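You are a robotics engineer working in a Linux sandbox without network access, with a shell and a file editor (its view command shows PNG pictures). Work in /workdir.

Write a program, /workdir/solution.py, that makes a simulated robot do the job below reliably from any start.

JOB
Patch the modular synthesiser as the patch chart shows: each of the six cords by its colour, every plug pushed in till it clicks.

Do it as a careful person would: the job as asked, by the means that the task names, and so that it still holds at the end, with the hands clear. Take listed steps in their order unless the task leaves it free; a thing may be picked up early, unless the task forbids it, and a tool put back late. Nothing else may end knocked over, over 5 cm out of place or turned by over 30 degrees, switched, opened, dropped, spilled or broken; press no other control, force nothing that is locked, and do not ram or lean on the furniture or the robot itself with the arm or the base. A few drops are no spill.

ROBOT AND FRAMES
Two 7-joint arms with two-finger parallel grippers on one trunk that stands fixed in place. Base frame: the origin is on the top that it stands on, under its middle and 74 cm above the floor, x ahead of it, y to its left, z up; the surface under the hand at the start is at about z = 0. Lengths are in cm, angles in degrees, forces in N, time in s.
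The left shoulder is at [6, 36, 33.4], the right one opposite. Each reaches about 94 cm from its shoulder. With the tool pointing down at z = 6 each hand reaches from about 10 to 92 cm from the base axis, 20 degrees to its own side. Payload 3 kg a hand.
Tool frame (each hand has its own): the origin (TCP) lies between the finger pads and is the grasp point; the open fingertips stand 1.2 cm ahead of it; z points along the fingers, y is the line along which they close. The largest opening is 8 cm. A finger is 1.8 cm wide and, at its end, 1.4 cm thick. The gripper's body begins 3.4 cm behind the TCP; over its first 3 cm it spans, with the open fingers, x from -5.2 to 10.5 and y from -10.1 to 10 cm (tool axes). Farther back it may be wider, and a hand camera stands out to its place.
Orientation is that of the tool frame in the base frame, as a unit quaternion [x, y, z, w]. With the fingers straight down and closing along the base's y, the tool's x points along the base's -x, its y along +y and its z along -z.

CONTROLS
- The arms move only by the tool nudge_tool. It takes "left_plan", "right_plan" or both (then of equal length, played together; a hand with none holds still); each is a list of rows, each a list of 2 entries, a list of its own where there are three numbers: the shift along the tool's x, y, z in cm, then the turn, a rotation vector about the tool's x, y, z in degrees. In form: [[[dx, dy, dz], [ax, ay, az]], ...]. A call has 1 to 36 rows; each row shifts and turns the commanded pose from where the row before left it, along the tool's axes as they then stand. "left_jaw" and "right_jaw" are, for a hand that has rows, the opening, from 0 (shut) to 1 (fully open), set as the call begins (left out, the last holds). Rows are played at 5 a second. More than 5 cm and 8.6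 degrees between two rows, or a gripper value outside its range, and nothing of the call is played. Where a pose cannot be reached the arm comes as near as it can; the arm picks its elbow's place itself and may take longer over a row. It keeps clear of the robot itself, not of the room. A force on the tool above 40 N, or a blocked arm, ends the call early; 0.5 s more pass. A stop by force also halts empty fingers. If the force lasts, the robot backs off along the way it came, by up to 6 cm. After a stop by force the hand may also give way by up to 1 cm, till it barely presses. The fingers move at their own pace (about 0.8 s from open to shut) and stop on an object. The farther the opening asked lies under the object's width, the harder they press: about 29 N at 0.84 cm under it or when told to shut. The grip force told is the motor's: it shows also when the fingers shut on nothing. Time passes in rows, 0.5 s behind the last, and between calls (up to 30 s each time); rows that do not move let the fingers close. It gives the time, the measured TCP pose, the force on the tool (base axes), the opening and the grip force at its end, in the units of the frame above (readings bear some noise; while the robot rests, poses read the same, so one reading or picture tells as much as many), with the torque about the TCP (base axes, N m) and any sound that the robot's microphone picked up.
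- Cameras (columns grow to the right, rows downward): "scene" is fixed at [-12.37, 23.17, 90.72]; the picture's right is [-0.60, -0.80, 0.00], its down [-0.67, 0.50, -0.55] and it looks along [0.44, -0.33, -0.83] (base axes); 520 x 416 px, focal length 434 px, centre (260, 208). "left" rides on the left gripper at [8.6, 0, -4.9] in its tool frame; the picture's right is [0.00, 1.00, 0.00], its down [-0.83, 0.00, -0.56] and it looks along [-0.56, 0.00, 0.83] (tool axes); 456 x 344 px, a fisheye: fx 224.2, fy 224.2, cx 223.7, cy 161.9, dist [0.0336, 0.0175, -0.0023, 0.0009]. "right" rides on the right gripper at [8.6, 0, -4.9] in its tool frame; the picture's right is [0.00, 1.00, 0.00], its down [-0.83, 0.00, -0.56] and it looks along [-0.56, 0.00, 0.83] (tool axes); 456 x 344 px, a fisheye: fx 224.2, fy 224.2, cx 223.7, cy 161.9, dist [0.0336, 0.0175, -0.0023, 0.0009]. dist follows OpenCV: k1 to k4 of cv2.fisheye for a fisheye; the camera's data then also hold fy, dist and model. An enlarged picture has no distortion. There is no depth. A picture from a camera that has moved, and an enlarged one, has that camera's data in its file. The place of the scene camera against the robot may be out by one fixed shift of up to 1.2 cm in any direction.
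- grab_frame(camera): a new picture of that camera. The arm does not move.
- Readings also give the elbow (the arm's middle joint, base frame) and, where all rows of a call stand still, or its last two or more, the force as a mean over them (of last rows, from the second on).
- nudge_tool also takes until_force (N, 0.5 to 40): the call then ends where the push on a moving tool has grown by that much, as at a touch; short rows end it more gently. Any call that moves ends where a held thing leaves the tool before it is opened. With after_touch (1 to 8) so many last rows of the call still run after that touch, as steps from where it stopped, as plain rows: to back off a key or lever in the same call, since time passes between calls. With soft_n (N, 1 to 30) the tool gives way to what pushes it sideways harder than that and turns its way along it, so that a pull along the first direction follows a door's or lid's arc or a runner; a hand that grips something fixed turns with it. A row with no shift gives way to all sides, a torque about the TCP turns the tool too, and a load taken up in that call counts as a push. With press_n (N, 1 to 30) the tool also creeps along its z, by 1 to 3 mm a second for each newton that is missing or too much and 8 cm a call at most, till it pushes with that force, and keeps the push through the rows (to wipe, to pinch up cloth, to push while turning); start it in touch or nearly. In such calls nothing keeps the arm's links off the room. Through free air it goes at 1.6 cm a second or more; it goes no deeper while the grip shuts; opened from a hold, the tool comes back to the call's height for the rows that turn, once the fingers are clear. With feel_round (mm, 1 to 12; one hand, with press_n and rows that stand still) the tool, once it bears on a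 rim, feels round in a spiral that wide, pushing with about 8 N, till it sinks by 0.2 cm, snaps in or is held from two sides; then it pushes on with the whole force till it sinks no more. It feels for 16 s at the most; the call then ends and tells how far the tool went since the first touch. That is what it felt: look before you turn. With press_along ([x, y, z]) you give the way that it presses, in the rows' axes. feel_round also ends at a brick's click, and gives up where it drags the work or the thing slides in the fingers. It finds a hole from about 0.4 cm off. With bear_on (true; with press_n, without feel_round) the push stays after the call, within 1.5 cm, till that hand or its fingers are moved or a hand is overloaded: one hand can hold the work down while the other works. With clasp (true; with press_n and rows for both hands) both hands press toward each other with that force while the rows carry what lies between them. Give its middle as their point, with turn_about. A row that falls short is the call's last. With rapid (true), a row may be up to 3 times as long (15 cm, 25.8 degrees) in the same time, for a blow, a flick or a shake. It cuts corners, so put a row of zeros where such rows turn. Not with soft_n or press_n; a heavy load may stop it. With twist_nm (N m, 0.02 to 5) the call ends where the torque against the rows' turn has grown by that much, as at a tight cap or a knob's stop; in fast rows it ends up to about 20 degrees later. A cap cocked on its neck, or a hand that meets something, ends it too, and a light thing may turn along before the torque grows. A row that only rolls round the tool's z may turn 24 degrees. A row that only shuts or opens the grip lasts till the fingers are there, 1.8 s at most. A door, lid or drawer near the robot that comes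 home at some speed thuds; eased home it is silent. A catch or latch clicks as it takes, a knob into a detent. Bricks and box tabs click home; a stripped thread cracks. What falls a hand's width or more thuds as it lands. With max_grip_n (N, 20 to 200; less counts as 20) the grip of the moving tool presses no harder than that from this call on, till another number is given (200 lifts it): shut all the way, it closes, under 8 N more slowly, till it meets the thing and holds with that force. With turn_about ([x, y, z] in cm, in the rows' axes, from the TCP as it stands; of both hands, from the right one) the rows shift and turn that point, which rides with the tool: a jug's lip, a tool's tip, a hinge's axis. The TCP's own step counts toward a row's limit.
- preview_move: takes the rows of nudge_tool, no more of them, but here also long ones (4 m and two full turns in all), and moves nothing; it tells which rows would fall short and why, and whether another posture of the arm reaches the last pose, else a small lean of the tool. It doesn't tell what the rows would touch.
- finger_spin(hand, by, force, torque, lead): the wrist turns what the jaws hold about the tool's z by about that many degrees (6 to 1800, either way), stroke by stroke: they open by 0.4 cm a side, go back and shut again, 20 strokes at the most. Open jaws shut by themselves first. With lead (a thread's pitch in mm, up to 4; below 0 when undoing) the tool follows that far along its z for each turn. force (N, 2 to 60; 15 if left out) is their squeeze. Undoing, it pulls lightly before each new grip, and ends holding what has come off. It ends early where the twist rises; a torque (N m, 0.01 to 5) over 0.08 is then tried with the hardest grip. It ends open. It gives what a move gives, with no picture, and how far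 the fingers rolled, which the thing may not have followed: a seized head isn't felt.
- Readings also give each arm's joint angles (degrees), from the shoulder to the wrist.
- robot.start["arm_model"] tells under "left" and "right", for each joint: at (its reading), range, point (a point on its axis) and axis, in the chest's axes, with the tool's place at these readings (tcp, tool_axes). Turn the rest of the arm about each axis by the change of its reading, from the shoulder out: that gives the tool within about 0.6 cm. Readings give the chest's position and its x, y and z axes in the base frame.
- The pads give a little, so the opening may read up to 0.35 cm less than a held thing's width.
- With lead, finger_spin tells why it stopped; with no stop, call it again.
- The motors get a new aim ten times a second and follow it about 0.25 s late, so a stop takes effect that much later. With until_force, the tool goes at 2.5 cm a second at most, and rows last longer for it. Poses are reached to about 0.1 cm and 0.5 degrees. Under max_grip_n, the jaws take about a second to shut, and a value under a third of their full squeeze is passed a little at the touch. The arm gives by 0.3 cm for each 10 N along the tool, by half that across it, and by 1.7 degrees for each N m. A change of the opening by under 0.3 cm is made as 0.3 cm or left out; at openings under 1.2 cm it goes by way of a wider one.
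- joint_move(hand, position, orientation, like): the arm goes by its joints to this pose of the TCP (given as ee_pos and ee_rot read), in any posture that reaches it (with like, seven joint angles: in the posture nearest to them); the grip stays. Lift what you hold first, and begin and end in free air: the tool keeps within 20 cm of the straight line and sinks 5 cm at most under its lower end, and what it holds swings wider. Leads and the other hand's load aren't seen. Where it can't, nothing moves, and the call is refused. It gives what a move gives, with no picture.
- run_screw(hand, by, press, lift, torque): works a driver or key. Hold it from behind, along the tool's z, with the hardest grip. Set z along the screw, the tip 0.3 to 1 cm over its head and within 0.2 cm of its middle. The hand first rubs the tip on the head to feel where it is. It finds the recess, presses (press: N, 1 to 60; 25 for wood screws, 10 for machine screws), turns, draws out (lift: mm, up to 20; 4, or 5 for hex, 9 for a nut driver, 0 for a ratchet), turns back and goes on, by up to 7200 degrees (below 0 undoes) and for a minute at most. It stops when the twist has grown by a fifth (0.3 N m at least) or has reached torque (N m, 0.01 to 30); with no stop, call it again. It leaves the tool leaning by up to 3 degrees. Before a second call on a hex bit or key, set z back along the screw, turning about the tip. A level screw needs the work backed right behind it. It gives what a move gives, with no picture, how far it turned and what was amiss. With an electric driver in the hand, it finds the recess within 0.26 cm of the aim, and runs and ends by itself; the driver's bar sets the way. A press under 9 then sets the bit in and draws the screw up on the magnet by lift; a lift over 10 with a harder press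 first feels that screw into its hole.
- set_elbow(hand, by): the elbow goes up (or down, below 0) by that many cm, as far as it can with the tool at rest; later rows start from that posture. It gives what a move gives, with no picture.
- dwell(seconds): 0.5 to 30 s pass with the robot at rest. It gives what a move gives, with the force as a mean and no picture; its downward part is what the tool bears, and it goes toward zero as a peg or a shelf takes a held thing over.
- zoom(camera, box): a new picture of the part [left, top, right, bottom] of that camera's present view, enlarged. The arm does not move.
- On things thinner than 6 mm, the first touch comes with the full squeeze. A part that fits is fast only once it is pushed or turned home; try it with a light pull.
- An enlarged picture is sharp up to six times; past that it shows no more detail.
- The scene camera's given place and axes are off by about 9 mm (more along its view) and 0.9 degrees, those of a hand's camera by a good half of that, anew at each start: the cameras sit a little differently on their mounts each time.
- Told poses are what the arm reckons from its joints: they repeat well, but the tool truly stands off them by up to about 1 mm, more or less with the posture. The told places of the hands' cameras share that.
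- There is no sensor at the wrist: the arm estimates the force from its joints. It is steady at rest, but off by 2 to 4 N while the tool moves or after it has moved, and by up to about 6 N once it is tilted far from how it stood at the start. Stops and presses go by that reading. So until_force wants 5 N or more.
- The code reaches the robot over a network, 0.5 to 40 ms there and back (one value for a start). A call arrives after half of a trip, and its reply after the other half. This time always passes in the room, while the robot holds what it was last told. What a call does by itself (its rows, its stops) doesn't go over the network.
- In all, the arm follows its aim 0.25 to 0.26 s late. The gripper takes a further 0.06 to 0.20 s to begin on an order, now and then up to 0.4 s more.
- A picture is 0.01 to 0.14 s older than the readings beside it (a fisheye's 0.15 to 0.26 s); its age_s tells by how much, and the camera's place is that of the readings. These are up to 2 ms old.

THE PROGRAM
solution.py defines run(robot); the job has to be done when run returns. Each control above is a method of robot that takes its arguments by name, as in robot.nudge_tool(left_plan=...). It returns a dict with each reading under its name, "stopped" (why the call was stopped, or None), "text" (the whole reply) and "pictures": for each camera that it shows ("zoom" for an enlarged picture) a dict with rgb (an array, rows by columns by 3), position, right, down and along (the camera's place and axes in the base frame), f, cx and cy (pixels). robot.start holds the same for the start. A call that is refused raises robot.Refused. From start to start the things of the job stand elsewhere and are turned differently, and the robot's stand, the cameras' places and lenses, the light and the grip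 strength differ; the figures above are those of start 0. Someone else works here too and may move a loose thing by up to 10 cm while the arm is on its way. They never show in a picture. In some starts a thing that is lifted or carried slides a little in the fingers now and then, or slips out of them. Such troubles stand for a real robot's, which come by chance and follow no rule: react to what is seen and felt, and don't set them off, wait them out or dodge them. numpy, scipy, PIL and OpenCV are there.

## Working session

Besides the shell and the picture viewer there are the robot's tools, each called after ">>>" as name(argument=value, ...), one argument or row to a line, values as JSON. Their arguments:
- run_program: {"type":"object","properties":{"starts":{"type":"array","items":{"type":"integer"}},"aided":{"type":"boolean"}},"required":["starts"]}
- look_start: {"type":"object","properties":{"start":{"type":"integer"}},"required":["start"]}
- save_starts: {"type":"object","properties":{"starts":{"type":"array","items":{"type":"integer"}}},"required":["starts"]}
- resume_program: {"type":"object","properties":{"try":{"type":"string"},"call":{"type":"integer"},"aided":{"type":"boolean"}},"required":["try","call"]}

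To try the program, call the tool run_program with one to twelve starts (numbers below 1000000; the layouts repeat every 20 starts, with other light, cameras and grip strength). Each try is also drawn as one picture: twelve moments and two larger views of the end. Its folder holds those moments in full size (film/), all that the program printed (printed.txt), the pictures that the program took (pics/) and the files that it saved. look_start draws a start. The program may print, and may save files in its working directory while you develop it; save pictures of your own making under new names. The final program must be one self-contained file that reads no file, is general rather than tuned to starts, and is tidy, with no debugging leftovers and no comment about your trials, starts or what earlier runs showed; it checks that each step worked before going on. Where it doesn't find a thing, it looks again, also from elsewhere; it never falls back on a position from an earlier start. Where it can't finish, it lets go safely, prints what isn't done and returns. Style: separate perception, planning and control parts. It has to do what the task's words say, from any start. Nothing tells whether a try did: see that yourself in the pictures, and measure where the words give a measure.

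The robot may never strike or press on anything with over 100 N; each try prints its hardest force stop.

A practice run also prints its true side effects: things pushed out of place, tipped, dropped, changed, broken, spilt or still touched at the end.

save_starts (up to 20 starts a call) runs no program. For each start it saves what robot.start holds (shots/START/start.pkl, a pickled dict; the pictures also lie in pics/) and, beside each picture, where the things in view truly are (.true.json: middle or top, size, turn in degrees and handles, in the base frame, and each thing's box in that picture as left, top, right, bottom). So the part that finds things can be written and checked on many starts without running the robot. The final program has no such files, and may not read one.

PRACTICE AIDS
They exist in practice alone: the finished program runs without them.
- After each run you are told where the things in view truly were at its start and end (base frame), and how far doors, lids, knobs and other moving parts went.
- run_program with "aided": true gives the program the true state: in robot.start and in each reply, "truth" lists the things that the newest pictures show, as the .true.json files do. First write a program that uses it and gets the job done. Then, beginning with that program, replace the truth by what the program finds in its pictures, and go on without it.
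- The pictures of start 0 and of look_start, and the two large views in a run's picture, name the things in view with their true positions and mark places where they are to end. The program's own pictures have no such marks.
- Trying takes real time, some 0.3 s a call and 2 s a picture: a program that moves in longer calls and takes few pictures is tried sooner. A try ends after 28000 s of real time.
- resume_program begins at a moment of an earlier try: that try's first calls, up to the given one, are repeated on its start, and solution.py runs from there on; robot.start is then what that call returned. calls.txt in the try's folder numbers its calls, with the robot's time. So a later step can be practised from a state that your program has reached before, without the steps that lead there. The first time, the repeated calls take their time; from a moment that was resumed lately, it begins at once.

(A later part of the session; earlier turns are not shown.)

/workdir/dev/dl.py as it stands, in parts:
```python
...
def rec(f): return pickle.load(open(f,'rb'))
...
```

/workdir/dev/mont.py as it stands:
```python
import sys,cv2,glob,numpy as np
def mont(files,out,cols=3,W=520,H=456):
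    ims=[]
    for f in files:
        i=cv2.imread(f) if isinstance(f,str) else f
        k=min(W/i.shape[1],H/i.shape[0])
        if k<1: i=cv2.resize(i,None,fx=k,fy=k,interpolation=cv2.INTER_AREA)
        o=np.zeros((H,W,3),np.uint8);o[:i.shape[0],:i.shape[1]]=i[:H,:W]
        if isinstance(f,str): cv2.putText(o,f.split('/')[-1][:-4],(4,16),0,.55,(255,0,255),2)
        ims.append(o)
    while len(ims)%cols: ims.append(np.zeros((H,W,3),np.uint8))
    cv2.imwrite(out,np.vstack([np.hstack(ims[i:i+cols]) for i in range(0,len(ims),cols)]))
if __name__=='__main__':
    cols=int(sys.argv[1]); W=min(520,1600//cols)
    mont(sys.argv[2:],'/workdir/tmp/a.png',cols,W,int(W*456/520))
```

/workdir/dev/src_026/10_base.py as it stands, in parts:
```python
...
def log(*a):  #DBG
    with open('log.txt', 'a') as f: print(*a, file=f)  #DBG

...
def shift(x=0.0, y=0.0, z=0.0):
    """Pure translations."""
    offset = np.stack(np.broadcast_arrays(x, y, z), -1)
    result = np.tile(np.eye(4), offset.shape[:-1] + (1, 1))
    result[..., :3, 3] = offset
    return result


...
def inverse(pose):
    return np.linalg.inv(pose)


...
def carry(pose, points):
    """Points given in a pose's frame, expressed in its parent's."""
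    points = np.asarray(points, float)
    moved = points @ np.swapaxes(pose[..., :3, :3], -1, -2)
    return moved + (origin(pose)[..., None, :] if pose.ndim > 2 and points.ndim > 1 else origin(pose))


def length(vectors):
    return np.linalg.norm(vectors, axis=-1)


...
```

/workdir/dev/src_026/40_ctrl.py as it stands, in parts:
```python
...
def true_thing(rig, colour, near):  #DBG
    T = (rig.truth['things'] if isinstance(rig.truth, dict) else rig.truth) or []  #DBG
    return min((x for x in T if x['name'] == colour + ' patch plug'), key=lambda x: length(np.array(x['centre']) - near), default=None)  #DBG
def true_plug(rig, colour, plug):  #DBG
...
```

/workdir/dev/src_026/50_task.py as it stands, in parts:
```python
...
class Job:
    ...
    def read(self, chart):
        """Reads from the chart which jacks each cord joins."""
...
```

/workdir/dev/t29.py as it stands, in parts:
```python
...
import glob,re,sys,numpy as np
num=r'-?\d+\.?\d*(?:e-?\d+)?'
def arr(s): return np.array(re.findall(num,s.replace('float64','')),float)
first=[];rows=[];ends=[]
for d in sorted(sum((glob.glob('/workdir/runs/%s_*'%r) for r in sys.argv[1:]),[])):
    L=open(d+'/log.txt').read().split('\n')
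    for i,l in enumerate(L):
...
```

```bash
cd /workdir/dev; cat > t30.py <<'EOF'
# true plug pose at the aim picture against first peck
from dl import *
import re
num=r'-?\d+\.?\d*(?:e-?\d+)?'
def arr(s): return np.array(re.findall(num,s.replace('float64','')),float)
rows=[]
for d in sorted(sum((glob.glob('/workdir/runs/%s_*'%r) for r in sys.argv[1:]),[])):
    L=open(d+'/log.txt').read().split('\n')
    for i,l in enumerate(L):
        if not (l.startswith('   shot') and '_aim_' in l): continue
        j=i+1;pk=None;holes=None
        while j<len(L) and not L[j].startswith(('  RESULT','MISHAP','PLAN','UNPLUG','RESTAGE','   shot')):
            if L[j].startswith('   holes'): holes=arr(L[j].split('{')[0]); nh=L[j].count(':')
            if L[j].startswith('  peck'): pk=arr(L[j])[:3]; break
            j+=1
        if pk is None: continue
        f=d+'/'+l.split()[1]+'.pkl'; r=rec(f); n=r['note']; t=r['truth']; T=(t['things'] if isinstance(t,dict) else t) or []
        tool=r['tools'][n['holder']]; plug=tool@n['grip']; c=carry(plug,(0,0,-1.2))
        x=min((x for x in T if x['name']==n['colour']+' patch plug'),key=lambda x:length(np.array(x['centre'])-c),default=None)
        e=np.full(3,np.nan) if x is None or length(np.array(x['centre'])-c)>1 else carry(inverse(plug@shift(z=-1.2)),x['centre'])
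        rows.append(dict(f=f,peck=pk[0],e=e,tilt=np.nan if np.isnan(e[0]) else x['tilt'],holes=holes,nh=nh,hand=n['holder'],raw=x,jack=n['jack']))
pickle.dump(rows,open('/workdir/tmp/aims.pkl','wb'))
print(rows[0]['raw'])
for name,R in (('hit',[r for r in rows if r['peck']>1.05]),('clean',[r for r in rows if r['peck']<=1.05])):
    E=np.array([r['e'] for r in R]); t=np.array([r['tilt'] for r in R]); H=np.array([r['holes'] for r in R])
    print(name,len(R),'e mean',np.nanmean(E,0),'sd',np.nanstd(E,0),'tilt',np.nanpercentile(t,[10,50,90,100]),'holes',H.mean(0),H.std(0),np.bincount([r['nh'] for r in R]))
for r in rows:
    if r['peck']>1.05: print(r['f'][14:-4],r['jack'],r['peck'],r['e'],r['tilt'],r['holes'],r['nh'])
EOF
python3 t30.py 024 025 026 | cut -c1-200
```

```text
{'name': 'green patch plug', 'centre': [32.3, -25.4, 8.4], 'size': [1.2, 1.2, 5.2], 'yaw': -64.0, 'tilt': 0, 'foot_top_z': [5.8, 11.0]}
hit 59 e mean [-0.01 -0.01  0.06] sd [0.06 0.05 0.07] tilt [ 0.  1.  4. 11.] holes [ 0.01 -0.   -0.01] [0.04 0.03 0.05] [ 0 12 18 11 14  4]
clean 407 e mean [-0.   -0.01  0.08] sd [0.04 0.04 0.08] tilt [0. 1. 1. 6.] holes [ 0. -0. -0.] [0.02 0.02 0.02] [  2  75 131  83  95  21]
024_start60/v028_aim_left FILTER SWEEP 1.08 [ 0.03 -0.07  0.22] 0 [ 0.01 -0.03  0.02] 4
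024_start61/v028_aim_left FILTER SWEEP 1.32 [-0.05 -0.07 -0.03] 1 [-0.04 -0.03  0.02] 3
024_start64/v028_aim_left FILTER SWEEP 1.3 [-0.01 -0.    0.08] 1 [ 0.01 -0.   -0.01] 4
024_start64/v138_aim_left OSCILLATOR TRIANGLE 1.39 [ 0.08  0.03 -0.04] 3 [ 0.   -0.   -0.01] 2
024_start64/v161_aim_left AMPLIFIER LEVEL 1.42 [nan nan nan] nan [0.02 0.03 0.01] 2
024_start66/v118_aim_left OSCILLATOR PITCH 1.31 [-0.    0.03  0.08] 0 [0.04 0.   0.03] 4
024_start66/v147_aim_left ENVELOPE GATE 1.31 [ 0.02 -0.02  0.02] 0 [0.01 0.   0.03] 4
024_start66/v163_aim_left OSCILLATOR TRIANGLE 1.6 [ 0.   -0.02  0.13] 0 [ 0.11  0.07 -0.07] 3
024_start66/v196_aim_left ENVELOPE OUT 1.33 [nan nan nan] nan [ 0.03 -0.01  0.04] 3
024_start66/v223_aim_left FILTER OUT 1.22 [-0.25  0.    0.2 ] 11 [ 0.02 -0.01  0.01] 1
024_start66/v233_aim_left AMPLIFIER INPUT 1.3 [-0.04 -0.02  0.08] 1 [ 0.03 -0.01  0.03] 1
024_start67/v040_aim_left FILTER SWEEP 1.31 [-0.06  0.06 -0.07] 1 [-0.01 -0.02 -0.04] 5
024_start67/v053_aim_left WOBBLE SINE 1.28 [-0.08 -0.04 -0.02] 0 [ 0.01  0.02 -0.01] 1
024_start67/v165_aim_left OSCILLATOR TRIANGLE 1.35 [ 0.02 -0.03 -0.06] 4 [ 0.04 -0.03 -0.  ] 2
024_start67/v225_aim_left FILTER OUT 1.34 [-0.03  0.02 -0.05] 0 [ 0.01 -0.01 -0.05] 2
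024_start69/v101_aim_left ENVELOPE GATE 1.37 [-0.04 -0.03  0.06] 0 [ 0.01 -0.   -0.02] 4
024_start69/v121_aim_left FILTER INPUT 1.33 [-0.11 -0.06  0.08] 0 [ 0.03 -0.01 -0.01] 2
024_start71/v174_aim_left AMPLIFIER LEVEL 1.28 [nan nan nan] nan [-0.03  0.02  0.01] 2
024_start74/v165_aim_left AMPLIFIER LEVEL 1.35 [nan nan nan] nan [-0.   -0.07 -0.06] 2
024_start78/v127_aim_left FILTER INPUT 1.28 [ 0.03 -0.06  0.02] 1 [ 0.   -0.01  0.  ] 1
025_start81/v054_aim_left AMPLIFIER INPUT 1.46 [-0.06 -0.07  0.13] 1 [-0.   -0.08 -0.08] 3
025_start81/v212_aim_left ENVELOPE OUT 1.59 [nan nan nan] nan [ 0.01 -0.01 -0.03] 3
025_start90/v028_aim_left WOBBLE SINE 1.32 [ 0.02 -0.01 -0.01] 0 [-0.02 -0.01  0.01] 3
025_start90/v116_aim_left ENVELOPE GATE 1.31 [-0.08 -0.05  0.01] 1 [ 0.    0.   -0.02] 4
025_start90/v149_aim_left AMPLIFIER LEVEL 1.33 [nan nan nan] nan [-0.    0.02 -0.01] 1
025_start90/v183_aim_left KEYS PITCH 1.35 [-0.01  0.01 -0.  ] 0 [0.01 0.01 0.01] 1
025_start90/v203_aim_left OSCILLATOR PITCH 1.3 [ 0.01 -0.02 -0.04] 1 [ 0.01 -0.   -0.01] 2
025_start93/v083_aim_left OSCILLATOR PITCH 1.5 [-0.01 -0.06  0.18] 2 [-0.03  0.05 -0.04] 2
025_start93/v116_aim_left ENVELOPE GATE 1.46 [0.05 0.07 0.15] 5 [ 0.06  0.05 -0.06] 5
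025_start94/v028_aim_left FILTER SWEEP 1.34 [-0.04  0.08  0.05] 2 [-0.03 -0.03 -0.02] 3
025_start95/v028_aim_left FILTER SWEEP 1.43 [0.02 0.06 0.19] 0 [ 0.   -0.04 -0.01] 3
025_start95/v107_aim_left ENVELOPE GATE 1.3 [ 0.01 -0.02  0.06] 1 [-0.02 -0.01  0.02] 4
025_start97/v038_aim_left WOBBLE SINE 1.45 [ 0.1  -0.03  0.09] 5 [-0.02 -0.02 -0.01] 2
025_start97/v090_aim_left OSCILLATOR PITCH 1.26 [-0.01 -0.01  0.02] 1 [-0.02 -0.01  0.02] 5
025_start97/v123_aim_left ENVELOPE GATE 1.41 [-0.02 -0.03  0.08] 2 [-0.02 -0.03  0.  ] 4
025_start98/v086_aim_left KEYS PITCH 1.42 [-0.01 -0.08  0.14] 2 [ 0.   -0.01 -0.  ] 1
025_start98/v158_aim_left AMPLIFIER LEVEL 1.39 [nan nan nan] nan [-0.03 -0.02  0.01] 2
025_start99/v133_aim_left ENVELOPE GATE 1.39 [ 0.   -0.07  0.18] 0 [ 0.01 -0.01 -0.01] 4
026_start101/v074_aim_left FILTER OUT 1.52 [0.04 0.07 0.18] 6 [-0.05 -0.03  0.  ] 3
026_start102/v156_aim_right ENVELOPE OUT 1.32 [nan nan nan] nan [0.02 0.01 0.01] 3
026_start104/v096_aim_left KEYS GATE 1.29 [-0.02  0.05  0.1 ] 1 [ 0.02 -0.02  0.02] 2
026_start107/v036_aim_left FILTER SWEEP 1.31 [ 0.06 -0.05  0.02] 4 [ 0.01 -0.01 -0.01] 5
026_start108/v149_aim_left AMPLIFIER LEVEL 1.46 [nan nan nan] nan [-0.01 -0.01 -0.01] 1
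026_start110/v030_aim_left FILTER SWEEP 1.37 [-0.04 -0.03  0.07] 1 [-0.01  0.03 -0.01] 4
026_start110/v064_aim_left FILTER OUT 1.34 [ 0.03 -0.08  0.06] 0 [-0.01 -0.02 -0.  ] 3
026_start110/v136_aim_left FILTER INPUT 1.7 [-0.01  0.02  0.04] 1 [ 0.27 -0.02 -0.3 ] 2
026_start110/v147_aim_left AMPLIFIER LEVEL 1.3 [nan nan nan] nan [-0.    0.01 -0.01] 1
026_start111/v040_aim_left WOBBLE SINE 1.4 [0.02 0.02 0.08] 1 [-0.   -0.01 -0.02] 2
026_start111/v062_aim_left FILTER OUT 1.39 [-0.01  0.03  0.14] 1 [ 0.02 -0.01  0.  ] 4
026_start111/v086_aim_left KEYS PITCH 1.36 [0.04 0.06 0.1 ] 3 [-0.02  0.02 -0.  ] 1
026_start111/v096_aim_left OSCILLATOR PITCH 1.3 [-0.05  0.03  0.07] 1 [-0.01  0.   -0.02] 4
026_start111/v107_aim_left KEYS GATE 1.37 [-0.02 -0.04  0.1 ] 0 [-0.01 -0.01 -0.03] 2
026_start111/v134_aim_left OSCILLATOR TRIANGLE 1.45 [-0.02 -0.    0.01] 0 [ 0.03  0.03 -0.05] 2
026_start111/v155_aim_left AMPLIFIER LEVEL 1.4 [nan nan nan] nan [ 0.05 -0.01 -0.03] 2
026_start114/v161_aim_left AMPLIFIER LEVEL 1.26 [nan nan nan] nan [-0.   -0.03  0.01] 1
026_start119/v056_aim_left AMPLIFIER INPUT 1.29 [ 0.04  0.08 -0.  ] 1 [0.04 0.06 0.02] 4
026_start119/v066_aim_left FILTER OUT 1.31 [0.04 0.05 0.03] 1 [ 0.03  0.02 -0.01] 4
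026_start119/v097_aim_left KEYS PITCH 1.29 [0.04 0.03 0.03] 1 [0.   0.05 0.02] 2
026_start119/v163_aim_left AMPLIFIER LEVEL 1.35 [nan nan nan] nan [0.02 0.04 0.01] 1
```

```bash
cd /workdir; wc -l dev/src/*.py; ls runs | tail -15
```

```text
   164 dev/src/10_base.py
   497 dev/src/20_see.py
   645 dev/src/30_plan.py
   152 dev/src/40_ctrl.py
   764 dev/src/50_task.py
  2222 total
025_start97
025_start98
025_start99
026_start101
026_start102
026_start103
026_start104
026_start106
026_start107
026_start108
026_start110
026_start111
026_start114
026_start118
026_start119
```

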